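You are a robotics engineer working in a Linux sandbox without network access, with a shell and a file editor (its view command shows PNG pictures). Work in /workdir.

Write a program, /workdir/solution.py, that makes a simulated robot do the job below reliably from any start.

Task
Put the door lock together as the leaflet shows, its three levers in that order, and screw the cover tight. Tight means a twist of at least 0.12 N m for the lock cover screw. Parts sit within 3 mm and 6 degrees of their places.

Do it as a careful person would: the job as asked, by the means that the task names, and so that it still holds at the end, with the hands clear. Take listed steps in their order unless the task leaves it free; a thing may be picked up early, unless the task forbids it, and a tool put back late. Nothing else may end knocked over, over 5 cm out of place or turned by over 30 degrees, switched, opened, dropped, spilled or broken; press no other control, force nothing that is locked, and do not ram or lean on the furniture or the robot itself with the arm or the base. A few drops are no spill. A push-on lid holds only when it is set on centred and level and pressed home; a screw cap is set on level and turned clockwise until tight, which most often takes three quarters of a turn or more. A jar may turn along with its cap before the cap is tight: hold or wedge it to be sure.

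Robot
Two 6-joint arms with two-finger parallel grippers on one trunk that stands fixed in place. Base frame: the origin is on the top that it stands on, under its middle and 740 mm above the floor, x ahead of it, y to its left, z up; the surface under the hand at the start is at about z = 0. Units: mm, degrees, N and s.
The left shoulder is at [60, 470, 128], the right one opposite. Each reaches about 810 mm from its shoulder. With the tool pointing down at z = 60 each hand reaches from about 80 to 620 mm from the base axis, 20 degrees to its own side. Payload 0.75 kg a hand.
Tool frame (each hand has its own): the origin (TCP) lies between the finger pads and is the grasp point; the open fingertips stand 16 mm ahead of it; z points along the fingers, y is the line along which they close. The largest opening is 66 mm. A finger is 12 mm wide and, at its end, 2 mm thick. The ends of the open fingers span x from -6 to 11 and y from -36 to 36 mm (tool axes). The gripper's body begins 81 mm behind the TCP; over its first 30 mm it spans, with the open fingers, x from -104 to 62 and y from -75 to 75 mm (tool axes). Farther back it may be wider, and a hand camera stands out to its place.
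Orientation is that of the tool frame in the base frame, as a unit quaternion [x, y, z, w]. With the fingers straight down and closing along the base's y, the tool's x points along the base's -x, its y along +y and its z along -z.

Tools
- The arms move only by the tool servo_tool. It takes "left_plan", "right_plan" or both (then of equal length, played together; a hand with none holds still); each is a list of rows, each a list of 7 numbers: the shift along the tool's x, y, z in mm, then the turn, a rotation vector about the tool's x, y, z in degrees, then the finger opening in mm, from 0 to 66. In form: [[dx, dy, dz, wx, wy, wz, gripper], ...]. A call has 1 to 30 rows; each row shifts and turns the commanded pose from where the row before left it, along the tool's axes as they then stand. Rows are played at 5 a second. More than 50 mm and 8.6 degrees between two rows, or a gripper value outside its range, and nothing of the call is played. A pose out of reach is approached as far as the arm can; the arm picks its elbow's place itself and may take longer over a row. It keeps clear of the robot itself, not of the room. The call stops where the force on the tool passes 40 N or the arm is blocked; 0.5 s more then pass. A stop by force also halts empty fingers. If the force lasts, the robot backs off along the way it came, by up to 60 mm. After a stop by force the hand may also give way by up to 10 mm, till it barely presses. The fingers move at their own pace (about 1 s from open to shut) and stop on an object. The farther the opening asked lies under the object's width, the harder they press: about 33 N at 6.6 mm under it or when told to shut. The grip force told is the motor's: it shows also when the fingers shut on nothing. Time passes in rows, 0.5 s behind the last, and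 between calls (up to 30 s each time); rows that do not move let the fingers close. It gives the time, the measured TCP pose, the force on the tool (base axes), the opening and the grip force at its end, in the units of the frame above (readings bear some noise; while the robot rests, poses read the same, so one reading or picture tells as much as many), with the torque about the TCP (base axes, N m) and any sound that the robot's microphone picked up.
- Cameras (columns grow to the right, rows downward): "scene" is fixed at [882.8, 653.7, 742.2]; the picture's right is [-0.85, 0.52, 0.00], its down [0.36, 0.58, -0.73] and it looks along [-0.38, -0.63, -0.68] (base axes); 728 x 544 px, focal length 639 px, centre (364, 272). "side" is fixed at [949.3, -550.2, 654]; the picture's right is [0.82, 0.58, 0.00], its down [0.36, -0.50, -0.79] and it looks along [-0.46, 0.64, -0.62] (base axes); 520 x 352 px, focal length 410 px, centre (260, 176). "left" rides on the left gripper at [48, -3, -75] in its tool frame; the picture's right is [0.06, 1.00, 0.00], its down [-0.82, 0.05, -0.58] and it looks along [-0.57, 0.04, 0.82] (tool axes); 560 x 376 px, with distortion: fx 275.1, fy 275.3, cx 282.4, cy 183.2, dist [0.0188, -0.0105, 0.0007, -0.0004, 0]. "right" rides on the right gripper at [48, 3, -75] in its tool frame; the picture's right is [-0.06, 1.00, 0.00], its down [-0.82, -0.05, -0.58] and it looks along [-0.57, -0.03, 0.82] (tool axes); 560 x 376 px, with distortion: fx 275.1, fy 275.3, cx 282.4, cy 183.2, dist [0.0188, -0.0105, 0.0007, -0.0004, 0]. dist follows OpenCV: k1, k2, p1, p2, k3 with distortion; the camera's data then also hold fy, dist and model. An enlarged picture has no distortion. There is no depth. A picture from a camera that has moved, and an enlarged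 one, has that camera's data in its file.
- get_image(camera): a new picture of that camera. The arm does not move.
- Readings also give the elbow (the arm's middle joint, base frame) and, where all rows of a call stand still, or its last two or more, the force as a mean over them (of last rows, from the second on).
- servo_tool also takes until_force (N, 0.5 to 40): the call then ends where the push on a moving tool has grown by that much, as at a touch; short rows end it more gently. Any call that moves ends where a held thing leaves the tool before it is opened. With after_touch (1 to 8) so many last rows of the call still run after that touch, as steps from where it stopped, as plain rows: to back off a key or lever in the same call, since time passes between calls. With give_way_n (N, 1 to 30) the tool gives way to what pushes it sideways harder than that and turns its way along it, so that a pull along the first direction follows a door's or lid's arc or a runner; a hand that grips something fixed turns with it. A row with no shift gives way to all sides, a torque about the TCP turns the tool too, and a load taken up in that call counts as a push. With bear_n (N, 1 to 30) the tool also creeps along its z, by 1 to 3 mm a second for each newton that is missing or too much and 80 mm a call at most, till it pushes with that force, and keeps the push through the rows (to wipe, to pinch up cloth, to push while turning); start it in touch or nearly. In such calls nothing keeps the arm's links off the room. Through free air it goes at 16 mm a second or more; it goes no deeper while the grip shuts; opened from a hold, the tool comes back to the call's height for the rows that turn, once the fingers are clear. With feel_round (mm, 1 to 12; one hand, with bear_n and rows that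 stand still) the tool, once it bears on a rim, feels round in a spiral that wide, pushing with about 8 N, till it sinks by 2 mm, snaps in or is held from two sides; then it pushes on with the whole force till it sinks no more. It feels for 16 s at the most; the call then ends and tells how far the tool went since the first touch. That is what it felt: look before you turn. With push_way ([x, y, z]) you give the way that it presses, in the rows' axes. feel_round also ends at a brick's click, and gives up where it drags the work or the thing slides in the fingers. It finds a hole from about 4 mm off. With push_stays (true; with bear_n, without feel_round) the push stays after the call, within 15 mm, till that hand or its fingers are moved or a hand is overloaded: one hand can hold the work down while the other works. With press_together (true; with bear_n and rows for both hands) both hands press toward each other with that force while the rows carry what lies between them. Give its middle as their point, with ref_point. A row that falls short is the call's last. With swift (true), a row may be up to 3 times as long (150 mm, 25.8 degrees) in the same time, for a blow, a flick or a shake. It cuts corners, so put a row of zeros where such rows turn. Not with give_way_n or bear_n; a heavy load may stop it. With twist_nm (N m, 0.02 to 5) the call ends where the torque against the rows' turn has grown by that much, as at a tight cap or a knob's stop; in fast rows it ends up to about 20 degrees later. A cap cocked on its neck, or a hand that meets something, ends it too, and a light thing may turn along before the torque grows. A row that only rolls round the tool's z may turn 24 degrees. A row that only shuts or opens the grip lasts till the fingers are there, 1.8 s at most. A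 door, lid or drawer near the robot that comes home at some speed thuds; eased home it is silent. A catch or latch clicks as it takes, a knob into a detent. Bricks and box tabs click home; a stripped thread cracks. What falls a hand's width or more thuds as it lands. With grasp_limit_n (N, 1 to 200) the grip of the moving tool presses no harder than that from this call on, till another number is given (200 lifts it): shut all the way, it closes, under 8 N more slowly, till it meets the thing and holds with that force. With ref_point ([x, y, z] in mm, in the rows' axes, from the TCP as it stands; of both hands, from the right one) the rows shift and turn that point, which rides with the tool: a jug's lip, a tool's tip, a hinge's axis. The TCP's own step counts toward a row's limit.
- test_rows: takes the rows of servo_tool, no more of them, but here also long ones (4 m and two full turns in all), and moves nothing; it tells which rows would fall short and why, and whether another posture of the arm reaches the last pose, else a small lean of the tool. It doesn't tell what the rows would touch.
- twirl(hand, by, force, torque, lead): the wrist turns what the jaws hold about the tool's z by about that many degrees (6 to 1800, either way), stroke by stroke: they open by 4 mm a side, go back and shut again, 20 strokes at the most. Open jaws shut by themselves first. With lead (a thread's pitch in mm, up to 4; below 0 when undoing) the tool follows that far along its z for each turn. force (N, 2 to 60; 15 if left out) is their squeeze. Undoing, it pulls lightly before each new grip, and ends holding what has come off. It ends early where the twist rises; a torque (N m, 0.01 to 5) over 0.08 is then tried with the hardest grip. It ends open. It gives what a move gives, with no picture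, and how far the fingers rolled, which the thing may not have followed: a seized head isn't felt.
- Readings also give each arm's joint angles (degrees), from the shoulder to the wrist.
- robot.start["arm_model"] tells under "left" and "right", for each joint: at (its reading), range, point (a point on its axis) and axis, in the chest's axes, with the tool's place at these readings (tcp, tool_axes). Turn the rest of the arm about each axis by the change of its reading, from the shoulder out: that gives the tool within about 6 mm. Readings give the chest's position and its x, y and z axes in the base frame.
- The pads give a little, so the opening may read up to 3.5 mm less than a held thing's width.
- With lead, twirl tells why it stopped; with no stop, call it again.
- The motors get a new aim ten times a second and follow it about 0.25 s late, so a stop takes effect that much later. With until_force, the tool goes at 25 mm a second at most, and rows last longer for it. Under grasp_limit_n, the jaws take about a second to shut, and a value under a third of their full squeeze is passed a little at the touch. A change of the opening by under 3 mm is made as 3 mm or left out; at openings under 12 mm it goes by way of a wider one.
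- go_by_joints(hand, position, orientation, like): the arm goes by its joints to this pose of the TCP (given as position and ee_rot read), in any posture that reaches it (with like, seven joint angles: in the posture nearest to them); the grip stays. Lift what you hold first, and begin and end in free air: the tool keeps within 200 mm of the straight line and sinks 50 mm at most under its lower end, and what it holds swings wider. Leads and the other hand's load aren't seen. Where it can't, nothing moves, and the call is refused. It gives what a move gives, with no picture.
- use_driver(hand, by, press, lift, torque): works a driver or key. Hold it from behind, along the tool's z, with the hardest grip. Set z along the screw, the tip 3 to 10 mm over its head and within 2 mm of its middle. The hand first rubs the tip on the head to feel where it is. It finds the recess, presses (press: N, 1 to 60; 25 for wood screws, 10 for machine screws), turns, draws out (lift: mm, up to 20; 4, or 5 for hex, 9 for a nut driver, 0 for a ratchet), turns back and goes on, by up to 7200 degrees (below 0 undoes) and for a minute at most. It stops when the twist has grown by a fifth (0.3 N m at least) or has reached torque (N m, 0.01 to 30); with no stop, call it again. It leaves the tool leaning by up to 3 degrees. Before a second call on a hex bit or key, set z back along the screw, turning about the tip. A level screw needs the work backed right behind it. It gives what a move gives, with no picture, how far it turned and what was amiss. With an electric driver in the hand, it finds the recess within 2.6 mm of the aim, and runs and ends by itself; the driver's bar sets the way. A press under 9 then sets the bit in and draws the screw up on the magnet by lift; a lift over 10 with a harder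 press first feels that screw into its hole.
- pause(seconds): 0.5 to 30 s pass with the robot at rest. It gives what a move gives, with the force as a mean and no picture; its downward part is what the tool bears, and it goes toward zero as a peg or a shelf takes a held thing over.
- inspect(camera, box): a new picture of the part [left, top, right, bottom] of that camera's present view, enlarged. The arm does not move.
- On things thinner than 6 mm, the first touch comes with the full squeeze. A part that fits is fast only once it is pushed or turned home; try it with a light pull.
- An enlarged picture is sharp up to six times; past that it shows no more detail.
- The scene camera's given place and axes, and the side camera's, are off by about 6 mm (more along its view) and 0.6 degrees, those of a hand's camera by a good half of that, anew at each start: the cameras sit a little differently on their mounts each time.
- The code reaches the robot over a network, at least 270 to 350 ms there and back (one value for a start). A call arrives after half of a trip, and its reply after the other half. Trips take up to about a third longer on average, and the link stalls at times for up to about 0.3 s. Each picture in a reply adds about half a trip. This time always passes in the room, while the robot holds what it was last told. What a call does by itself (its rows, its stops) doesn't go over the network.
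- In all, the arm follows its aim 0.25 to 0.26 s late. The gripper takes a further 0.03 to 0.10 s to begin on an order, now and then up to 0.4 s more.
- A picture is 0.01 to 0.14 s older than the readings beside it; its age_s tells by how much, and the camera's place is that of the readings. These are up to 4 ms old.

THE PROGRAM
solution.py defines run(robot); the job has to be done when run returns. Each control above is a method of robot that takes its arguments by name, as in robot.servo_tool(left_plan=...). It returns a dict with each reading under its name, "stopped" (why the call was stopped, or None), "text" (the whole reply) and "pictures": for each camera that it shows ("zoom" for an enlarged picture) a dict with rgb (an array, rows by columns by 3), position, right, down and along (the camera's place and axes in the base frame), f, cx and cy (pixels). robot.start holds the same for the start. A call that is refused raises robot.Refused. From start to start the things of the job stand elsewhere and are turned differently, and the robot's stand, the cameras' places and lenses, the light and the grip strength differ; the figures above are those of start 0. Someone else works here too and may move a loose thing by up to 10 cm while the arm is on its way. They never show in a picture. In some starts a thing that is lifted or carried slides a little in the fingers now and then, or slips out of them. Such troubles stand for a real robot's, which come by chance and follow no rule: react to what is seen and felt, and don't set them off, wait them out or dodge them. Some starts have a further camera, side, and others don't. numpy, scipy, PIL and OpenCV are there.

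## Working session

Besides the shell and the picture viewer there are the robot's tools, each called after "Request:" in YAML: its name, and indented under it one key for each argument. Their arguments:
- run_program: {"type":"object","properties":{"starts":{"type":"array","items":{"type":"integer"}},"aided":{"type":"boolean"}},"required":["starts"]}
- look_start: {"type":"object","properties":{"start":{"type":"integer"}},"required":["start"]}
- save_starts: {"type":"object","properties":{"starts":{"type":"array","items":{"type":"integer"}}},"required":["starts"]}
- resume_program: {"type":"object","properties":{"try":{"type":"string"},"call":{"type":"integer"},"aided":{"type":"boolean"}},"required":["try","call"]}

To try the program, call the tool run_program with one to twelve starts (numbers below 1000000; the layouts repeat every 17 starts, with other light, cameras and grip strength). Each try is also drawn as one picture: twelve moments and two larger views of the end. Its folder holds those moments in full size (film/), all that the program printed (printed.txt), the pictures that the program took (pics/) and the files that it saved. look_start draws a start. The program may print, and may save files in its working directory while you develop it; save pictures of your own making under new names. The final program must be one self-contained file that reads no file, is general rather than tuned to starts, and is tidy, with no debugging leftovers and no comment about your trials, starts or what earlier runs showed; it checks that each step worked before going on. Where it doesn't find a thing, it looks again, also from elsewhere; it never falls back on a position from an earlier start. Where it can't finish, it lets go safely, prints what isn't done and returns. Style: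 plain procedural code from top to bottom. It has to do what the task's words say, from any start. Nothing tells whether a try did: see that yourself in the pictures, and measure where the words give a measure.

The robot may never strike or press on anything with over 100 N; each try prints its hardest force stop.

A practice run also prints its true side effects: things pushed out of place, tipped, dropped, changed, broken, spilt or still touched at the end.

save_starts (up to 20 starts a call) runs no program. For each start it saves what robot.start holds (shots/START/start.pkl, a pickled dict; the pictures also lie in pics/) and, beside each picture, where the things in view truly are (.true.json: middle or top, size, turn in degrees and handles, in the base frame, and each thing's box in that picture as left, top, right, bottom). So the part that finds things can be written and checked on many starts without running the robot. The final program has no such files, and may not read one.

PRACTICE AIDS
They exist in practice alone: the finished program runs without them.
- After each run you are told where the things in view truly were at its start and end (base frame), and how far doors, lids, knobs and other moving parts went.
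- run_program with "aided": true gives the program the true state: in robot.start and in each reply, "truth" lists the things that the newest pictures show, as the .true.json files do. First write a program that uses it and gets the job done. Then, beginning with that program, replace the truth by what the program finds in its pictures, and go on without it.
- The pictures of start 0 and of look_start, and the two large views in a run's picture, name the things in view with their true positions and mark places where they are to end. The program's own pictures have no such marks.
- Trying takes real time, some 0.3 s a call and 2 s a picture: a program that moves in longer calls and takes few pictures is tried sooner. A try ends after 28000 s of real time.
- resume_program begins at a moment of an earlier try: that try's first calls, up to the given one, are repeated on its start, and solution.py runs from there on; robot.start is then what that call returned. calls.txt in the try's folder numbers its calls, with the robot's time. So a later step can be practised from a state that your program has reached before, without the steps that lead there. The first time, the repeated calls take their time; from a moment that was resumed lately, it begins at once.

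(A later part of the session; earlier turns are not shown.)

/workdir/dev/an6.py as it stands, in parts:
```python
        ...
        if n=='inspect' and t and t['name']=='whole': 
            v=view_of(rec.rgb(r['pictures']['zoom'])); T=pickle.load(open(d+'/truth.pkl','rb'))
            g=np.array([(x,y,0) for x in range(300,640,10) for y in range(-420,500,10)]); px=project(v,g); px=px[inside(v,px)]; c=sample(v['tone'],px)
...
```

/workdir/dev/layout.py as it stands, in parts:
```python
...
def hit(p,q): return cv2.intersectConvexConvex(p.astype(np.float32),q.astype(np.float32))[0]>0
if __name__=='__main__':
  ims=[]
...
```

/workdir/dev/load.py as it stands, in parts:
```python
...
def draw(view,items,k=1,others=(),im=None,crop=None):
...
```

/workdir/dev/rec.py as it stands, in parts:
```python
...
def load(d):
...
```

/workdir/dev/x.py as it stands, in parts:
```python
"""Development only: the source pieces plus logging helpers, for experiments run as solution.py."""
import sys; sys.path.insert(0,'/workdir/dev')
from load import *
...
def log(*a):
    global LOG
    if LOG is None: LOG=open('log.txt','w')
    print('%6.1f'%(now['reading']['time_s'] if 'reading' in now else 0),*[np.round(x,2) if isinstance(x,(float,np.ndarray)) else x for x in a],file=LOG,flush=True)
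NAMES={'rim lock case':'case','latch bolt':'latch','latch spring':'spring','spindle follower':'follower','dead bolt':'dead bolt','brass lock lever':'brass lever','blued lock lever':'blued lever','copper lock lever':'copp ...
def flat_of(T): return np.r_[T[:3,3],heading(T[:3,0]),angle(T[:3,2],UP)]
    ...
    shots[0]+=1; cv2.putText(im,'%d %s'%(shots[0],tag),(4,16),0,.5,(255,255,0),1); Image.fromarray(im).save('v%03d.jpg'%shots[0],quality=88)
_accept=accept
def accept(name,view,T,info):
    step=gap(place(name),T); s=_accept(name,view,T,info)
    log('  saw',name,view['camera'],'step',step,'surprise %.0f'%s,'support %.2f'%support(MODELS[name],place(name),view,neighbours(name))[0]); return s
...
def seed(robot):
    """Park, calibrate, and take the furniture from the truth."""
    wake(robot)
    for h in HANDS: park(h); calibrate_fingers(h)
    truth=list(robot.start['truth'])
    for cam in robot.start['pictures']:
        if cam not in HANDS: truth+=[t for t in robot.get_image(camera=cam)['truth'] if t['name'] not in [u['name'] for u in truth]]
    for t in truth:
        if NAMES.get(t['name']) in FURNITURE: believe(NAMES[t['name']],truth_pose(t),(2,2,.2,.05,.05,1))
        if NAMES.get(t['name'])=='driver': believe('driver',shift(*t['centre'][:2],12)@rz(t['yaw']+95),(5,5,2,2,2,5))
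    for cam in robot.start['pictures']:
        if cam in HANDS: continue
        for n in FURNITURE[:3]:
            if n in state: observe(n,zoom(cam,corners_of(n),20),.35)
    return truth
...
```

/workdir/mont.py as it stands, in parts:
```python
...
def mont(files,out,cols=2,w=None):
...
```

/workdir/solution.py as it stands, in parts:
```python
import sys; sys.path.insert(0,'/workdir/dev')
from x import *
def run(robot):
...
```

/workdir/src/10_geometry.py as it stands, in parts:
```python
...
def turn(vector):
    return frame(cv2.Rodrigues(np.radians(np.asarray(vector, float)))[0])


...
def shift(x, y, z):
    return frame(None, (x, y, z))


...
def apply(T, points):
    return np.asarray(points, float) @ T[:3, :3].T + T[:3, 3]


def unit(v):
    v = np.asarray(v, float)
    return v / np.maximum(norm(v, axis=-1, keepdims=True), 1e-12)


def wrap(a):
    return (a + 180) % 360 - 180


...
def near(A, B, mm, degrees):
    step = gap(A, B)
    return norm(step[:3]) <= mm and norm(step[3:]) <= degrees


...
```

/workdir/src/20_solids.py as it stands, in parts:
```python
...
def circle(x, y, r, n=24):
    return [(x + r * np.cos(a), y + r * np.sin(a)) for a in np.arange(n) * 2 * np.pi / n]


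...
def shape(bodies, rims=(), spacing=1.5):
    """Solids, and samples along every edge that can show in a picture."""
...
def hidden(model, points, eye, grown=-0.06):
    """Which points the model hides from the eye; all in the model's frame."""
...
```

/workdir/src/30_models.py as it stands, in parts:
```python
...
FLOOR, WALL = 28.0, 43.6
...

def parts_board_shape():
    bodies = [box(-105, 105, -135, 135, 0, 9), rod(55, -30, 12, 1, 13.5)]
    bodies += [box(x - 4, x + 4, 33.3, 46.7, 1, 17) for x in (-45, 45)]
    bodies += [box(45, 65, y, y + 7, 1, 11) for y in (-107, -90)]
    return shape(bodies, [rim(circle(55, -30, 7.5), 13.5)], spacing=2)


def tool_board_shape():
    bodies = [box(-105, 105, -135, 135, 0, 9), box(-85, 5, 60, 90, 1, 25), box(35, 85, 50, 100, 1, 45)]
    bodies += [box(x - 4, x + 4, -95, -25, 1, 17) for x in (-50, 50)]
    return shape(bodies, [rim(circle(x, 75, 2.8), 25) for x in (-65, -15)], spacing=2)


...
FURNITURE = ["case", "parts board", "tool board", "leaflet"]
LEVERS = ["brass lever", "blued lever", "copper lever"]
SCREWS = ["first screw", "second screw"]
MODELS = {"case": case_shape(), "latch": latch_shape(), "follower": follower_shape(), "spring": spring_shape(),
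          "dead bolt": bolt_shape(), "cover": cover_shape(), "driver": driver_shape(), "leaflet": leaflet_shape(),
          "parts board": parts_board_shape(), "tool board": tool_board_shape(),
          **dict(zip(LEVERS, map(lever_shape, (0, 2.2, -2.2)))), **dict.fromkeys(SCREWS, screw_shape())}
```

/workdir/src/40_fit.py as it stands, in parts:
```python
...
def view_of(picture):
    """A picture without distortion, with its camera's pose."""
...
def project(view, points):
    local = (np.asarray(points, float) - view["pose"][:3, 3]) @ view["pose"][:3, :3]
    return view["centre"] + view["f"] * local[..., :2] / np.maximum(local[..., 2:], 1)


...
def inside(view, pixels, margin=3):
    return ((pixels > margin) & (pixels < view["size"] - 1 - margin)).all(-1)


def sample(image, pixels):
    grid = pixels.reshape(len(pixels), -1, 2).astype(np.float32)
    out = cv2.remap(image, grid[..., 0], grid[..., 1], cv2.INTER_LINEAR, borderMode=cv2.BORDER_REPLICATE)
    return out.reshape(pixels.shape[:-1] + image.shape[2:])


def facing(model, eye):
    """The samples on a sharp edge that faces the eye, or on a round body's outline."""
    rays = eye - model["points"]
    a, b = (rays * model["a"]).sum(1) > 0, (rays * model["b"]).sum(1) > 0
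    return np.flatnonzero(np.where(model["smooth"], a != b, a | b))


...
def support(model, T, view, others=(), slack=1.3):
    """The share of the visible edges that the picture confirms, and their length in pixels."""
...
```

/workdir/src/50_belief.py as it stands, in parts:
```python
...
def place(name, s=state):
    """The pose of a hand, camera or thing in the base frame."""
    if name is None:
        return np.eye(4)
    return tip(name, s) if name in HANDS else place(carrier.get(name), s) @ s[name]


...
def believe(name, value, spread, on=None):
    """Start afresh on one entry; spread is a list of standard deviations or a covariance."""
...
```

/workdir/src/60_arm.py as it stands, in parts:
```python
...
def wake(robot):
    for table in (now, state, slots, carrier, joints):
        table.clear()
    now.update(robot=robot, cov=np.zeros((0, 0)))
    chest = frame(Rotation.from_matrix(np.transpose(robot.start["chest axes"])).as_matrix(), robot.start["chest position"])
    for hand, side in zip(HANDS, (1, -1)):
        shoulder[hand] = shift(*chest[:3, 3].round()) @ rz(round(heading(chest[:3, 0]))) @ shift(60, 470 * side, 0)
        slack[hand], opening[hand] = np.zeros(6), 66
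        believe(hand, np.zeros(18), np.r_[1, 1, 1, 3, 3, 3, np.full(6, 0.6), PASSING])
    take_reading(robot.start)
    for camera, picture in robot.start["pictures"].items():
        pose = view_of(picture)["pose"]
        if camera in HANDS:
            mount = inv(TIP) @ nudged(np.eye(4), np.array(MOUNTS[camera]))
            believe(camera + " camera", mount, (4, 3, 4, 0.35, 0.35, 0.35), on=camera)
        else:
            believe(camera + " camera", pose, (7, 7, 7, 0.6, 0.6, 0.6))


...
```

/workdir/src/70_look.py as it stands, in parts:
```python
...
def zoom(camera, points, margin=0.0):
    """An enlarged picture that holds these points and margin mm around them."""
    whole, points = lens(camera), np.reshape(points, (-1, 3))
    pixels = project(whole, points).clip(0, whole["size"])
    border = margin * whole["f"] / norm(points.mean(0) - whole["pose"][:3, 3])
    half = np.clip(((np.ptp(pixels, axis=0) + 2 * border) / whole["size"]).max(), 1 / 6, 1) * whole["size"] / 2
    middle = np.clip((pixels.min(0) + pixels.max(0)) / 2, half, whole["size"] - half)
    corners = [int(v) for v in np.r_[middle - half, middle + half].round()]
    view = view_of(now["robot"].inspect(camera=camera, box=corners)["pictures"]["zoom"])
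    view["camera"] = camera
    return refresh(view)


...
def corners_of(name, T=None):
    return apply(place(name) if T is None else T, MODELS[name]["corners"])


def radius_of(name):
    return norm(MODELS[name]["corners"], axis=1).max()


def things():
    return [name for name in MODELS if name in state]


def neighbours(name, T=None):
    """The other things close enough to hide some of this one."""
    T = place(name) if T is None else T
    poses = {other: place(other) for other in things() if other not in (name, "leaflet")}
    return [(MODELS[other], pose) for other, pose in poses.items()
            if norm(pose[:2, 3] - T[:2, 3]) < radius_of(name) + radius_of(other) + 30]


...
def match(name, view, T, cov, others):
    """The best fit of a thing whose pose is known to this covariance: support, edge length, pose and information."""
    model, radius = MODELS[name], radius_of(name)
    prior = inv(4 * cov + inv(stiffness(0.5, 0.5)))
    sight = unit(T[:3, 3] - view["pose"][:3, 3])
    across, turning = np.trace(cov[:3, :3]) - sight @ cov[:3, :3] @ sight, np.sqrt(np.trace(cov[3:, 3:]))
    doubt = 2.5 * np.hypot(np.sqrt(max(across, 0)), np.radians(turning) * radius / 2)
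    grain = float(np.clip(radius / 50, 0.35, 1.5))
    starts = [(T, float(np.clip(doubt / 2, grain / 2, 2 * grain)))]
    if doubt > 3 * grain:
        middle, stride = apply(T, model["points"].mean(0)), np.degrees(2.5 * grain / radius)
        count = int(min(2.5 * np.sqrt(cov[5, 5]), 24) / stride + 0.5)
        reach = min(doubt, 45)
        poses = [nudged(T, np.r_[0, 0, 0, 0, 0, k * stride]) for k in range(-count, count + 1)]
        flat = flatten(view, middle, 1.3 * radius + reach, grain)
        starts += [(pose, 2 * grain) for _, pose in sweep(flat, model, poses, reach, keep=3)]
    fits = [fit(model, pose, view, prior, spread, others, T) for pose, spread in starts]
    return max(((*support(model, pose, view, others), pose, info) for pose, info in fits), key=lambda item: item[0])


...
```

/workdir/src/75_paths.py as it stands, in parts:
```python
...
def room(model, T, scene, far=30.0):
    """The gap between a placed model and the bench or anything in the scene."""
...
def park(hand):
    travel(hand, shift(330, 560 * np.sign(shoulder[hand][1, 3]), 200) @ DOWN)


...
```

View /workdir/m1.png

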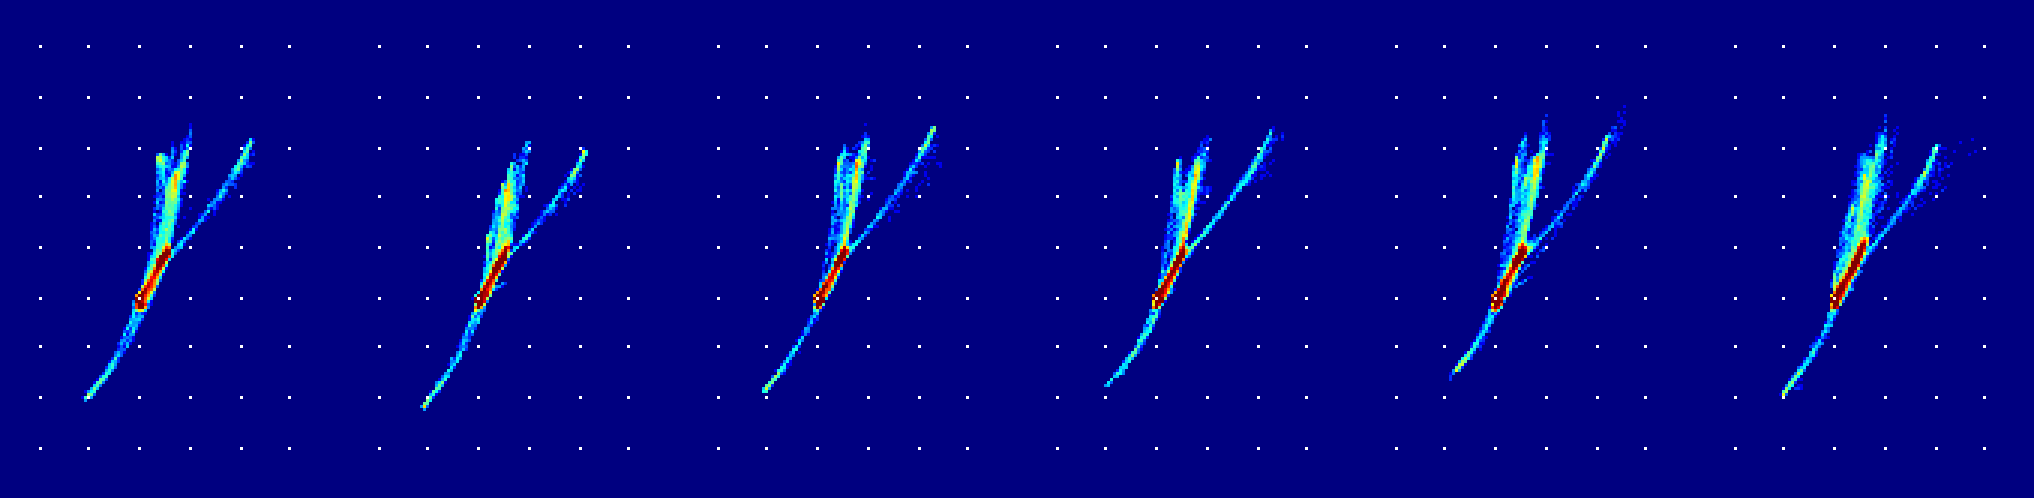

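```bash
cd /workdir; python - <<'E'
import re
p='src/30_models.py'; s=open(p).read()
s+='''

def dots(xs, ys, z):
    return np.array([(x, y, z) for x in np.atleast_1d(xs) for y in np.atleast_1d(ys)], float)


def fence(x, y, z):
    return np.vstack([dots(np.linspace(-x, x, 5), (-y, y), z), dots((-x, x), np.linspace(-y, y, 5)[1:-1], z)])


BOARD_PAINT = [("wood", np.vstack([fence(96, 126, 9), fence(50, 65, 9)])), ("grey", fence(117, 147, 0))]
PAINT = {
    "case": [("wood", fence(86, 61, 23.5)), ("grey", fence(58, 34, FLOOR))],
    "parts board": BOARD_PAINT, "tool board": BOARD_PAINT,
    "leaflet": [("grey", fence(200, 110, 0))],
    "driver": [("brass", dots((-8, 8), (-8, 8), 93)), ("grey", dots((-4, 4), (-4, 4), 60))],
    "cover": [("brass", dots((-4, 8), (-4, 8), 14)), ("grey", fence(64, 38, 2.4))],
    "latch": [("brass", dots(np.arange(-45, 52, 8), 0, 6)), ("not brass", dots((-15, 10, 35), (-16, 16), 5))],
    "dead bolt": [("brass", dots((-52, -37), (-6, 0, 6), 8)), ("grey", dots((-14, -4, 14, 24, 54), (-6, 6), 3))],
    "follower": [("brass", np.vstack([dots((-11, -5, 5, 11), 0, 8), dots(0, (-5, 5), 8)])), ("not brass", fence(21, 19, 8))],
    "spring": [("steel", dots((-10, -5, 0, 5, 10), 0, 0))],
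    **dict.fromkeys(SCREWS, [("steel", dots(0, 0, 9))]),
    **{name: [(colour, np.vstack([dots((-28, -24, 7, 12, 17), (-4, 4), 3), dots((-15, -5), (-7, 7), 3)])),
              ("not " + colour, dots((-20, 0, 20), (-17, 17), 3))] for name, colour in zip(LEVERS, ("brass", "blue", "copper"))}}


def tilts(rolls, pitches=(0,)):
    return [ry(pitch) @ rx(roll) for roll in rolls for pitch in pitches]


# The ways a thing may lie, the likeliest first, and the turn about the upright after which it looks the same.
ATTITUDES = {
    "latch": (tilts([0]), tilts(range(0, 360, 45), (-12, 0, 12))),
    "dead bolt": (tilts([0]), tilts((0, 22, -22, 45, -45, 90, -90, 180), (-12, 0, 12))),
    "follower": (tilts([0, 180]), tilts(range(0, 360, 30), (0, 25, 50, 80))),
    "spring": (tilts(range(0, 360, 90)), tilts(range(0, 360, 90), (20, 45, 90))),
    "cover": (tilts([0]), tilts((-9, 0, 9), (-9, 0, 9))),
    **dict.fromkeys(SCREWS, (tilts([78, 180]), tilts((0, 30, 55, 100, 125, 150)))),
    **dict.fromkeys(LEVERS, (tilts([0]), tilts(range(0, 360, 45), (-14, 0, 14)))),
    **dict.fromkeys(FURNITURE + ["driver"], (tilts([0]),))}
'''
open(p,'w').write(s)
E
cat > src/45_search.py <<'E'

# ---------------------------------------------------------------- searching a level plane


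def ramp(values, low, high):
    return np.clip((values - low) / (high - low), 0, 1)


def suits(colour, tone):
    """How well each cell of a tone picture goes with a colour, from 0 to 1."""
    if colour.startswith("not "):
        return 1 - suits(colour[4:], tone)
    light, red, yellow = np.moveaxis(tone, -1, 0)
    copper = ramp(red - 0.3 * yellow, 0.1, 0.2)
    if colour == "steel":
        glitter = np.sqrt(cv2.cornerMinEigenVal(np.ascontiguousarray(light), 5).clip(0))
        return glitter / (glitter + 0.05) * ramp(-np.abs(yellow), -0.3, -0.15)
    return {"brass": ramp(yellow, 0.3, 0.46) * (1 - copper), "copper": copper, "blue": ramp(-yellow, 0.12, 0.26),
            "wood": ramp(yellow, 0.07, 0.15) * ramp(-yellow, -0.48, -0.36), "grey": ramp(-np.abs(yellow), -0.15, -0.07)}[colour]


def cover_up(mask, view, model, T):
    for body in model["bodies"]:
        cv2.fillConvexPoly(mask, cv2.convexHull(project(view, apply(T, body)).clip(-9000, 9000).round().astype(np.int32)), 0)


def open_sight(view, others=()):
    """1 where the picture is covered neither by the hands nor by these placed models."""
    mask = np.ones(view["rgb"].shape[:2], np.float32)
    for model, T in [(model, view["pose"] @ pose) for model, pose in view["blinds"]] + list(others):
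        cover_up(mask, view, model, T)
    return cv2.erode(mask, np.ones((5, 5)))


def flatten(view, middle, reach, grain, others=()):
    """The picture laid onto the level plane through middle."""
    n = int(reach / grain)
    steps = np.arange(-n, n + 1) * grain
    x, y = np.meshgrid(middle[0] + steps, middle[1] + steps)
    pixels = project(view, np.stack([x, y, np.full_like(x, middle[2])], -1))
    blur = 0.4 * grain * view["f"] / norm(view["pose"][:3, 3] - middle)
    tone = sample(cv2.GaussianBlur(view["tone"], (0, 0), max(blur, 0.3)), pixels)
    valid = inside(view, pixels) & (sample(open_sight(view, others), pixels) > 0.99)
    valid = cv2.erode(valid.astype(np.uint8), np.ones((3, 3))) > 0
    return dict(view=view, middle=np.asarray(middle, float), n=n, grain=grain, tone=tone, valid=valid)


def edge_maps(flat):
    """How clear an edge each cell holds, in eight directions."""
    gx, gy = (cv2.Sobel(flat["tone"], cv2.CV_32F, k, 1 - k, scale=0.25) for k in (1, 0))
    xx, xy, yy = ((a * b).sum(2) for a, b in ((gx, gx), (gx, gy), (gy, gy)))
    power, way = np.hypot(xx - yy, 2 * xy), np.arctan2(2 * xy, xx - yy)
    clear = power / (power + 0.13 ** 2) * flat["valid"]
    maps = np.array([cv2.GaussianBlur(cv2.dilate(clear * np.cos(way - k * np.pi / 4).clip(0) ** 2, np.ones((2, 2))),
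                                      (0, 0), 0.7) for k in range(8)], np.float32)
    maps -= 0.6 * np.array([cv2.blur(m, (9, 9)) for m in maps])
    maps[:, ~flat["valid"]] = 0.08
    return maps


def cells_of(flat, points):
    eye = flat["view"]["pose"][:3, 3]
    cast = eye + (points - eye) * ((flat["middle"][2] - eye[2]) / (points[:, 2:] - eye[2]))
    return (cast[:, :2] - flat["middle"][:2]) / flat["grain"] + flat["n"]


def sweep(flat, name, poses, reach, keep=4, edges=True):
    """Slide a thing over the plane in each of the poses, scoring edges and colours; the best (score, pose) pairs."""
    model, r = MODELS[name], int(reach / flat["grain"])
    maps = list(edge_maps(flat)) if edges else []
    maps += [np.where(flat["valid"], suits(colour, flat["tone"]), 0.3 * edges) for colour, _ in PAINT[name]]
    maps = np.pad(np.array(maps, np.float32), ((0, 0), (r, r), (r, r)), constant_values=0.08)
    eye, found = flat["view"]["pose"][:3, 3], []
    for T in poses:
        groups = [(np.full(len(points), 8 * edges + k), cells_of(flat, apply(T, points)), 0.5 / len(PAINT[name]))
                  for k, (_, points) in enumerate(PAINT[name])]
        if edges:
            local_eye = apply(inv(T), eye)
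            seen = facing(model, local_eye)
            total = np.cumsum(model["weight"][seen])
            seen = seen[np.unique(np.searchsorted(total, (np.arange(220) + 0.5) / 220 * total[-1]))]
            seen = seen[~hidden(model, model["points"][seen], local_eye)]
            cells = cells_of(flat, apply(T, model["points"][seen]))
            run = cells_of(flat, apply(T, model["points"][seen] + 0.1 * model["along"][seen])) - cells
            groups.append((np.round(np.arctan2(run[:, 0], -run[:, 1]) / (np.pi / 8)).astype(int) % 8, cells + 0.5, 1))
        score = np.zeros((2 * r + 1, 2 * r + 1), np.float32)
        for layers, cells, share in groups:
            part = np.zeros_like(score)
            for k, (i, j) in zip(layers.tolist(), cells.round().astype(int).clip(0, 2 * flat["n"]).tolist()):
                part += maps[k, j:j + 2 * r + 1, i:i + 2 * r + 1]
            score += part * (share / max(len(layers), 1))
        for _ in range(keep if not edges else 2):
            _, best, _, (i, j) = cv2.minMaxLoc(score)
            found.append((best, shift((i - r) * flat["grain"], (j - r) * flat["grain"], 0) @ T))
            cv2.circle(score, (i, j), 6, -9, -1)
    return distinct(found, keep, 5 * flat["grain"], 14 if edges else 360)


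def distinct(found, keep, mm, degrees):
    out = []
    for item in sorted(found, key=lambda item: -item[0]):
        if not any(norm(item[1][:3, 3] - other[1][:3, 3]) < mm and near(item[1], other[1], mm, degrees) for other in out):
            out.append(item)
            if len(out) == keep:
                break
    return out


def painted(name, T, view):
    """How well the picture's colours go with a thing at T, from 0 to 1."""
    shares = []
    for colour, points in PAINT[name]:
        pixels = project(view, apply(T, points))
        if inside(view, pixels).any():
            shares.append(suits("grey" if colour == "steel" else colour, sample(view["tone"], pixels[inside(view, pixels)])).mean())
    return float(np.mean(shares)) if shares else 0.0
E
cat > src/72_find.py <<'E'
# ---------------------------------------------------------------- finding things

MIDDLES = {name: (model["corners"].min(0) + model["corners"].max(0)) / 2 for name, model in MODELS.items()}
SIZES = {name: norm(model["corners"] - MIDDLES[name], axis=1).max() for name, model in MODELS.items()}
HEIGHTS = {"case": 25, "parts board": 9, "tool board": 9, "leaflet": 0, "driver": 105}


def lying(name, point, attitude, yaw):
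    """A thing in this attitude with its middle over the point."""
    if name in HEIGHTS:
        return shift(*point[:2], 12 * (name == "driver")) @ rz(yaw)
    return shift(*point) @ rz(yaw) @ attitude @ shift(*-MIDDLES[name])


def known_parts(name):
    return [(MODELS[other], place(other)) for other in things() if other not in FURNITURE[:3] + [name]]


def spots(name, view, middle, reach, keep):
    """Places within reach of middle whose colours go best with a thing: (score, point) pairs."""
    middle, grain = np.r_[middle[:2], HEIGHTS.get(name, 13)], float(np.clip(SIZES[name] / 16, 1.2, 7))
    flat = flatten(view, middle, reach + SIZES[name], grain, known_parts(name))
    poses = [lying(name, middle, np.eye(4), yaw) for yaw in range(0, 360, 360 if name in SCREWS else 15)]
    return [(score, np.r_[apply(T, MIDDLES[name])[:2], middle[2]]) for score, T in sweep(flat, name, poses, reach, keep, False)]


def rested(name, T, eye):
    """T slid down the line of sight until the thing rests on the bench or the furniture."""
    ray = unit(apply(T, MIDDLES[name]) - eye)
    scene = [(MODELS[other], place(other), radius_of(other)) for other in FURNITURE[:3] if other in state]
    T = shift(*ray * (60 - corners_of(name, T)[:, 2].min()) / ray[2]) @ T
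    for _ in range(7):
        T = shift(*ray * room(MODELS[name], T, scene)) @ T
    return T


def rated(name, view, T, spread, prior):
    """Fit a thing from T: its score, pose and information."""
    others = neighbours(name, T)
    T, info = fit(MODELS[name], T, view, prior, spread, others)
    share, length = support(MODELS[name], T, view, others)
    whole = support(MODELS[name], T, dict(view, blinds=[]))[1]
    return share * (0.4 + 0.6 * painted(name, T, view)) * min(1, 0.3 + length / max(whole, 1)), T, info


def first_spread(name):
    return (25, 25, 0.2, 0.05, 0.05, 8) if name in FURNITURE else (8, 8, 2, 3, 3, 15) if name == "driver" else (8, 8, 5, 15, 15, 15)


def search(name, view, point, attitudes):
    """The best fit of a thing near the point, in any of these attitudes and at any turn."""
    size, eye = SIZES[name], view["pose"][:3, 3]
    grain, reach = float(np.clip(size / 36, 0.45, 3.5)), min(8 + 0.35 * size, 45)
    flat = flatten(view, point, 1.15 * size + reach, grain, known_parts(name))
    yaws = np.arange(0, 360, max(np.degrees(3 * grain / size), 4))
    poses = [lying(name, point, attitude, yaw) for attitude in attitudes for yaw in yaws]
    prior = np.diag(1 / np.array(first_spread(name)) ** 2)
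    starts = [T if name in HEIGHTS else rested(name, T, eye) for _, T in sweep(flat, name, poses, reach, 6)]
    return max((rated(name, view, T, 2 * grain, prior) for T in starts), key=lambda item: item[0])
E
python - <<'E'
p='/workdir/src/70_look.py'; s=open(p).read()
s=s.replace("sweep(flat, model, poses, reach, keep=3)","sweep(flat, name, poses, reach, keep=3)")
open(p,'w').write(s)
E
cat > dev/t_find.py <<'E'
import sys; sys.path.insert(0,'/workdir/dev')
from x import *
import types
def setup(d):
    L=rec.load(d); st=L[0][2]
    for p in st['pictures'].values(): rec.rgb(p)
    wake(types.SimpleNamespace(start=st)); return L
def mkview(k,r):
    v=view_of(rec.rgb(r['pictures']['zoom'])); v['camera']=k['camera']; v['pose']=place(k['camera']+' camera'); return v
if __name__=='__main__':
  ims=[]
  for d in sys.argv[2:]:
    L=setup(d); cam=sys.argv[1]; truth=pickle.load(open(d+'/truth.pkl','rb'))
    V=[(t['name'],mkview(k,r)) for n,k,r,t in L if n=='inspect' and t and k['camera']==cam]
    whole=V[0][1]
    def best_view(pts):
        c=[v for _,v in V if inside(v,project(v,pts)).all()]; v=max(c,key=lambda v:v['f']) if c else whole; v['pose']=place(cam+' camera'); return v
    for name in ['case','parts board','tool board','driver','cover',*LEVERS[::-1],'dead bolt','latch','follower','spring',*SCREWS]:
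        t0=time.time(); whole['pose']=place(cam+' camera')
        S=spots(name,whole,np.array([460,30,0]),480,10 if name in SCREWS+['spring'] else 4); t1=time.time(); R=[]
        for sc,p in S:
            v=best_view(p+fence(SIZES[name],SIZES[name],0)*.9); R.append((*search(name,v,p,ATTITUDES[name][0]),v,p))
        sc,T,info,v,p=max(R,key=lambda r:r[0])
        tr=[t for t in truth if NAMES.get(t['name'])==name.replace('first ','').replace('second ','')]
        e=min([norm(np.array(t['centre'][:2])-apply(T,MIDDLES[name])[:2]) for t in tr] or [-1])
        print(d[-8:],'%-12s'%name,'err %.0f'%e,flat_of(T),'spots',np.array([s for s,_ in S]),'scores',np.array([r[0] for r in R]),'%.1f+%.1fs'%(t1-t0,time.time()-t1))
        believe(name,T,first_spread(name)); _accept(name,v,T,info)
        ims.append(cv2.resize(draw(v,[(MODELS[name],T)],2,crop=30),(280,210)))
  mont(ims,'m1.png',7,None)
E
sed -i 's/^_accept=accept/_accept=accept; __all__=None; del __all__/' dev/x.py; sed -i 's/^from x import \*$/from x import *\nfrom x import _accept/' dev/t_find.py
python dev/t_find.py scene runs/007_start0 runs/007_start1 runs/007_start3
```

```text
7_start0 case         err 9 [ 488.94   27.81   -0.04 -150.9     0.01] spots [0.46 0.41 0.38 0.37] scores [0.61 0.18 0.61 0.08] 0.0+1.7s
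7_start0 parts board  err 12 [ 475.91 -209.71   -0.     89.73    0.  ] spots [0.41 0.4  0.39 0.39] scores [0.5  0.5  0.5  0.38] 0.0+1.0s
7_start0 tool board   err 7 [467.79 301.47  -0.02  96.65   0.  ] spots [0.41 0.4  0.39 0.39] scores [0.37 0.37 0.37 0.39] 0.0+1.1s
7_start0 driver       err 152 [ 287.41  225.49   12.01 -171.73    1.12] spots [0.44 0.43 0.43 0.39] scores [0.07 0.07 0.13 0.28] 0.0+0.7s
7_start0 cover        err 6 [ 506.48  390.92    9.99 -101.01    8.3 ] spots [0.5  0.41 0.4  0.38] scores [0.83 0.12 0.25 0.12] 0.0+0.8s
7_start0 copper lever err 3 [ 578.16 -270.69    8.49   89.72    1.17] spots [0.5  0.5  0.48 0.46] scores [0.73 0.72 0.72 0.61] 0.1+0.5s
7_start0 blued lever  err 4 [ 488.47 -269.95    8.28   89.66    1.96] spots [0.5  0.46 0.44 0.38] scores [0.83 0.83 0.83 0.63] 0.1+0.6s
7_start0 brass lever  err 4 [ 533.27 -270.26    8.47   89.74    1.4 ] spots [0.5 0.5 0.5 0.5] scores [0.77 0.76 0.44 0.44] 0.0+0.6s
7_start0 dead bolt    err 557 [ 312.06  325.31   44.57 -174.64    5.71] spots [0.5 0.5 0.5 0.5] scores [0.2  0.23 0.27 0.13] 0.0+0.7s
7_start0 latch        err 16 [ 334.   -227.99    7.05  137.53    8.66] spots [0.5  0.47 0.47 0.44] scores [0.74 0.53 0.74 0.15] 0.0+0.6s
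7_start0 follower     err 17 [ 414.28 -304.38    8.66   78.04    1.48] spots [0.5  0.5  0.47 0.47] scores [0.21 0.68 0.22 0.22] 0.2+0.9s
7_start0 spring       err 443 [  24.61   96.98    5.24 -155.37  175.69] spots [0.4  0.39 0.37 0.37 0.36 0.36 0.36 0.36 0.36 0.36] scores [0.62 0.59 0.44 0.23 0.35 0.29 0.26 0.37 0.14 0.36] 0.1+2.7s
7_start0 first screw  err 442 [ 10.95 187.91   1.64 127.8   78.21] spots [0.43 0.43 0.43 0.42 0.42 0.42 0.42 0.41 0.41 0.41] scores [0.43 0.67 0.22 0.2  0.2  0.19 0.36 0.23 0.27 0.2 ] 0.1+1.1s
7_start0 second screw err 407 [ 46.63 135.62   1.46 127.89  78.27] spots [0.43 0.43 0.42 0.42 0.42 0.42 0.41 0.41 0.41 0.41] scores [0.43 0.38 0.2  0.2  0.19 0.36 0.23 0.27 0.2  0.38] 0.1+1.2s
7_start1 case         err 13 [428.33 -25.43  -0.03  93.81   0.01] spots [0.46 0.41 0.4  0.39] scores [0.73 0.19 0.73 0.15] 0.0+1.6s
7_start1 parts board  err 12 [ 466.54 -267.85   -0.02   84.23    0.01] spots [0.43 0.4  0.39 0.39] scores [0.54 0.54 0.52 0.54] 0.0+1.0s
7_start1 tool board   err 13 [465.09 243.12  -0.01 103.48   0.01] spots [0.43 0.4  0.39 0.39] scores [0.38 0.38 0.6  0.38] 0.0+1.1s
7_start1 driver       err 15 [ 376.46  283.49   10.57 -155.77    1.96] spots [0.5  0.43 0.42 0.37] scores [0.14 0.67 0.09 0.14] 0.0+0.7s
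7_start1 cover        err 14 [538.04 200.66  13.53 -59.11   9.  ] spots [0.49 0.4  0.39 0.39] scores [0.84 0.08 0.11 0.23] 0.0+0.9s
7_start1 copper lever err 15 [ 562.88 -338.01    8.02   84.18    1.4 ] spots [0.5  0.5  0.5  0.42] scores [0.84 0.84 0.84 0.52] 0.0+0.6s
7_start1 blued lever  err 15 [ 472.91 -328.5     9.01   84.01    0.91] spots [0.5  0.5  0.47 0.4 ] scores [0.78 0.8  0.76 0.43] 0.0+0.6s
7_start1 brass lever  err 15 [ 518.41 -331.91    9.92   84.21    1.69] spots [0.5 0.5 0.5 0.5] scores [0.81 0.81 0.31 0.31] 0.0+0.6s
7_start1 dead bolt    err 12 [ 482.74 -167.83    7.91  166.53    0.52] spots [0.5 0.5 0.5 0.5] scores [0.15 0.14 0.1  0.73] 0.0+0.9s
7_start1 latch        err 14 [ 360.88 -243.21    7.11  -80.77    0.41] spots [0.5  0.47 0.44 0.42] scores [0.83 0.83 0.83 0.52] 0.0+0.7s
7_start1 follower     err 12 [ 495.03 -255.94    8.4   124.86    1.41] spots [0.5  0.46 0.46 0.45] scores [0.75 0.75 0.75 0.75] 0.1+0.9s
7_start1 spring       err 561 [173.11 102.21   5.01  99.35  90.03] spots [0.41 0.41 0.41 0.4  0.4  0.4  0.4  0.4  0.4  0.4 ] scores [0.63 0.62 0.6  0.62 0.24 0.64 0.59 0.62 0.64 0.64] 0.1+2.5s
7_start1 first screw  err 421 [ 27.77  90.82   2.08 109.43  77.09] spots [0.44 0.44 0.44 0.44 0.44 0.44 0.44 0.44 0.43 0.43] scores [0.7  0.44 0.36 0.66 0.43 0.78 0.23 0.38 0.36 0.34] 0.1+1.0s
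7_start1 second screw err 403 [  51.57   98.75   14.41 -122.75  178.4 ] spots [0.44 0.44 0.44 0.44 0.44 0.44 0.44 0.43 0.43 0.43] scores [0.69 0.44 0.36 0.66 0.43 0.23 0.38 0.36 0.34 0.3 ] 0.1+1.0s
7_start3 case         err 13 [506.38  27.99   0.03 -29.3    0.  ] spots [0.45 0.39 0.38 0.37] scores [0.64 0.1  0.63 0.15] 0.0+1.5s
7_start3 parts board  err 15 [ 455.74 -274.03    0.02   82.5     0.01] spots [0.41 0.41 0.4  0.39] scores [0.34 0.34 0.34 0.52] 0.0+1.0s
7_start3 tool board   err 6 [483.92 272.87   0.02  86.2    0.01] spots [0.41 0.41 0.4  0.39] scores [0.39 0.39 0.39 0.35] 0.0+1.1s
7_start3 driver       err 444 [620.24 -55.48  12.75 -91.61   4.36] spots [0.5  0.49 0.48 0.44] scores [0.12 0.08 0.12 0.06] 0.0+0.8s
7_start3 cover        err 8 [612.72 345.7   21.02 109.83  10.4 ] spots [0.5  0.44 0.38 0.37] scores [0.83 0.18 0.22 0.18] 0.0+0.8s
7_start3 copper lever err 30 [ 550.55 -352.41   11.02   83.48    1.18] spots [0.5 0.5 0.5 0.5] scores [0.78 0.78 0.78 0.78] 0.0+0.5s
7_start3 blued lever  err 29 [ 458.92 -341.11   10.65   83.61    1.55] spots [0.49 0.49 0.44 0.41] scores [0.81 0.81 0.81 0.81] 0.0+0.6s
7_start3 brass lever  err 29 [ 505.07 -345.62   11.51   83.63    1.88] spots [0.5 0.5 0.5 0.5] scores [0.79 0.79 0.79 0.34] 0.0+0.6s
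7_start3 dead bolt    err 498 [338.61 239.15  14.84 -91.58  20.58] spots [0.5  0.5  0.5  0.48] scores [0.13 0.2  0.24 0.24] 0.0+0.7s
7_start3 latch        err 10 [ 319.3  -213.44    8.33   80.55    4.45] spots [0.5  0.46 0.44 0.43] scores [0.76 0.76 0.76 0.47] 0.0+0.6s
7_start3 follower     err 11 [ 499.11 -188.21   12.13  -14.37    0.25] spots [0.5  0.5  0.49 0.48] scores [0.73 0.16 0.16 0.73] 0.2+0.9s
7_start3 spring       err 327 [533.43  58.65  48.46  42.95 177.8 ] spots [0.39 0.37 0.37 0.36 0.36 0.36 0.35 0.34 0.34 0.34] scores [0.22 0.16 0.23 0.21 0.23 0.17 0.16 0.22 0.16 0.11] 0.1+3.2s
7_start3 first screw  err 6 [456.32 347.13  11.03 137.19  78.54] spots [0.44 0.42 0.42 0.41 0.41 0.41 0.41 0.41 0.4  0.4 ] scores [0.33 0.14 0.18 0.45 0.53 0.34 0.69 0.34 0.34 0.69] 0.1+1.2s
7_start3 second screw err 626 [-21.   -88.64   5.33 -43.24  76.91] spots [0.44 0.42 0.42 0.41 0.41 0.41 0.41 0.4  0.4  0.4 ] scores [0.33 0.14 0.18 0.45 0.53 0.34 0.34 0.34 0.32 0.35] 0.1+1.2s
```

```bash
cd /workdir; python - <<'E'
p='src/30_models.py'; s=open(p).read()
s=s.replace('''def parts_board_shape():
    bodies = [box(-105, 105, -135, 135, 0, 9), rod(55, -30, 12, 1, 13.5)]
''','''def board_shape(bodies, rims):
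    """Both boards have one outline, so what stands on them counts for more."""
    model = shape([box(-105, 105, -135, 135, 0, 9)] + bodies, rims, spacing=2)
    return dict(model, weight=model["weight"] * np.where(model["i"] < 8, 0.6, 1.6))


def parts_board_shape():
    bodies = [rod(55, -30, 12, 1, 13.5)] + [box(-66, -40, y - 3, y + 3, 1, 17) for y in (-15, -60, -105)]
''').replace('''    return shape(bodies, [rim(circle(55, -30, 7.5), 13.5)], spacing=2)''','''    return board_shape(bodies, [rim(circle(55, -30, 7.5), 13.5)])''')
s=s.replace('''[box(-105, 105, -135, 135, 0, 9), box(-85, 5, 60''','''[box(-85, 5, 60''').replace('''    return shape(bodies, [rim(circle(x, 75, 2.8), 25) for x in (-65, -15)], spacing=2)''','''    return board_shape(bodies, [rim(circle(x, 75, 2.8), 25) for x in (-65, -15)])''')
s=s.replace('''    "leaflet": [("grey", fence(200, 110, 0))],''','''    "leaflet": [("grey", dots(np.linspace(-190, 190, 5), -110, 0))],''')
open(p,'w').write(s)

p='src/72_find.py'; s=open(p).read()
a=s.index('def spots('); b=s.index('def rested(')
s=s[:a]+'''def spots(name, view, middle, reach):
    """Places within reach of middle that look most like the thing, the best first."""
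    if name == "leaflet":
        return [np.array([middle[0], y, 0]) for y in (0, 80, -80, 160, -160)]
    middle, grain = np.r_[middle[:2], HEIGHTS.get(name, 13)], float(np.clip(SIZES[name] / 20, 1.2, 6))
    flat = flatten(view, middle, reach + SIZES[name], grain, known_parts(name))
    poses = [lying(name, middle, np.eye(4), yaw) for yaw in range(0, 360, 360 if name in SCREWS else 10)]
    found = sweep(flat, name, poses, reach, 40, False)
    points = [(score, shift(*apply(T, MIDDLES[name])[:2], middle[2])) for score, T in found]
    return [T[:3, 3] for _, T in distinct(points, 10 if SIZES[name] < 16 else 6, 8 + 0.3 * SIZES[name], 1)]


'''+s[b:]
s=s.replace('''    yaws = np.arange(0, 360, max(np.degrees(3 * grain / size), 4))
''','''    yaws = np.arange(76, 105, 4) if name == "leaflet" else np.arange(0, 360, max(np.degrees(3 * grain / size), 4))
''')
s+='''

def find_with(name, camera, middle, reach):
    """Look for a thing around middle with one camera, and enter it if it is there."""
    size, results = SIZES[name], []
    wide = zoom(camera, np.r_[middle[:2], HEIGHTS.get(name, 13)] + fence(reach, reach, 0), size / 2)
    points = [point for point in spots(name, wide, middle, reach)
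              if not any(norm(point[:2] - other[:2]) < 12 for other in now["mistaken"].get(name, []))]
    for point in points:
        view = wide if name == "leaflet" else zoom(camera, point, 14 + 1.35 * size)
        results.append((*search(name, view, point, ATTITUDES[name][0]), view, point))
        if results[-1][0] > SURE:
            break
    results.sort(key=lambda item: -item[0])
    for *_, view, point in results[:3]:
        if len(ATTITUDES[name]) > 1 and max(item[0] for item in results) < SURE:
            results.append((*search(name, view, point, ATTITUDES[name][1]), view, point))
    score, T, info, view, _ = max(results, key=lambda item: item[0], default=(0,) * 5)
    if score < LIKELY.get(name, 0.55):
        return False
    enter(name, view, T, info)
    return True


def enter(name, view, T, info):
    believe(name, T, first_spread(name))
    accept(name, view, T, info)


def zones_for(name):
    """The middles of the bench's quarters, the one where the thing is expected first."""
    if name == "leaflet":
        return [np.array([180, 0, 0])]
    side = 0 if name == "case" else 1 if name in ("tool board", "driver", "cover", *SCREWS) else -1
    return [np.array([475, y, 0]) for y in sorted((-270, 0, 300), key=lambda y: abs(y - 280 * side))]


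def fixed_cameras():
    return [camera for camera in now["robot"].start["pictures"] if camera not in HANDS]


def find_from_afar(name, zones):
    return any(find_with(name, camera, middle, 190) for middle in zones for camera in fixed_cameras())
'''
s=s.replace('''HEIGHTS = {''','''SURE, LIKELY = 0.68, {"leaflet": 0.3, "parts board": 0.36, "tool board": 0.36, "case": 0.45, "driver": 0.45}
HEIGHTS = {''')
open(p,'w').write(s)

p='src/60_arm.py'; s=open(p).read()
s=s.replace('now.update(robot=robot, cov=np.zeros((0, 0)))','now.update(robot=robot, cov=np.zeros((0, 0)), mistaken={}, cast={})')
s=s.replace('''        pose = view_of(picture)["pose"]
''','''        view = view_of(picture)
        pose, tone = view["pose"], view["tone"].reshape(-1, 3)
        now["cast"][camera] = np.median(tone[(np.abs(tone[:, 2] - 0.03) < 0.13) & (tone[:, 0] > 4.6)], axis=0) * (0, 1, 1)
''')
open(p,'w').write(s)
p='src/70_look.py'; s=open(p).read()
s=s.replace('''    view["camera"] = camera
''','''    view["camera"] = camera
    view["tone"] -= now["cast"][camera]
''')
open(p,'w').write(s)
E
cat >> dev/x.py <<'E'
def traced(fn,fmt):
    """Replace a source function by one that logs its result."""
    f=getattr(_l,fn)
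    def g(*a,**k):
        r=f(*a,**k); fmt(r,*a,**k); return r
    setattr(_l,fn,g); globals()[fn]=g
traced('search',lambda r,name,view,point,att: log('    search',name,view['camera'],point[:2].round(),len(att),'score %.2f'%r[0],flat_of(r[1])))
def tile(view,name,tag=''):
    im=cv2.resize(draw(view,[(MODELS[name],place(name))],2,crop=30),(280,210),interpolation=cv2.INTER_AREA); cv2.putText(im,tag,(3,12),0,.4,(255,255,0),1); return im
E
cat > solution.py <<'E'
import sys; sys.path.insert(0,'/workdir/dev')
from x import *
def run(robot):
    robot=rec.Rec(robot); wake(robot); ims=[]
    for h in HANDS: park(h)
    log(now['cast'])
    truth=list(robot.start['truth'])
    for cam in fixed_cameras(): truth+=[t for t in robot.get_image(camera=cam)['truth'] if t['name'] not in [u['name'] for u in truth]]
    pickle.dump(truth,open('truth.pkl','wb'))
    traced('enter',lambda r,name,view,T,info: ims.append(tile(view,name,name)))
    for name in ['leaflet','case','parts board','tool board','driver','cover',*LEVERS[::-1],'dead bolt','latch','follower','spring',*SCREWS]:
        robot.tag={'name':name}; t0=time.process_time()
        ok=find_from_afar(name,zones_for(name)[:1])
        tr=[t for t in truth if NAMES.get(t['name'])==name.replace('first ','').replace('second ','')]
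        if ok:
            e,t=min([(norm(np.array(t['centre'][:2])-apply(place(name),MIDDLES[name])[:2]),t['yaw']) for t in tr] or [(-1,0)])
            log('RESULT',name,'err %.0f'%e,'yaw %.0f'%wrap(t-flat_of(place(name))[3]),flat_of(place(name)),'cpu %.1f'%(time.process_time()-t0))
        else: log('RESULT',name,'MISSING',[t['centre'] for t in tr]); ims.append(np.zeros((210,280,3),np.uint8))
    mont(ims,'found.png',8,None)
E
```

```text
(no output)
```

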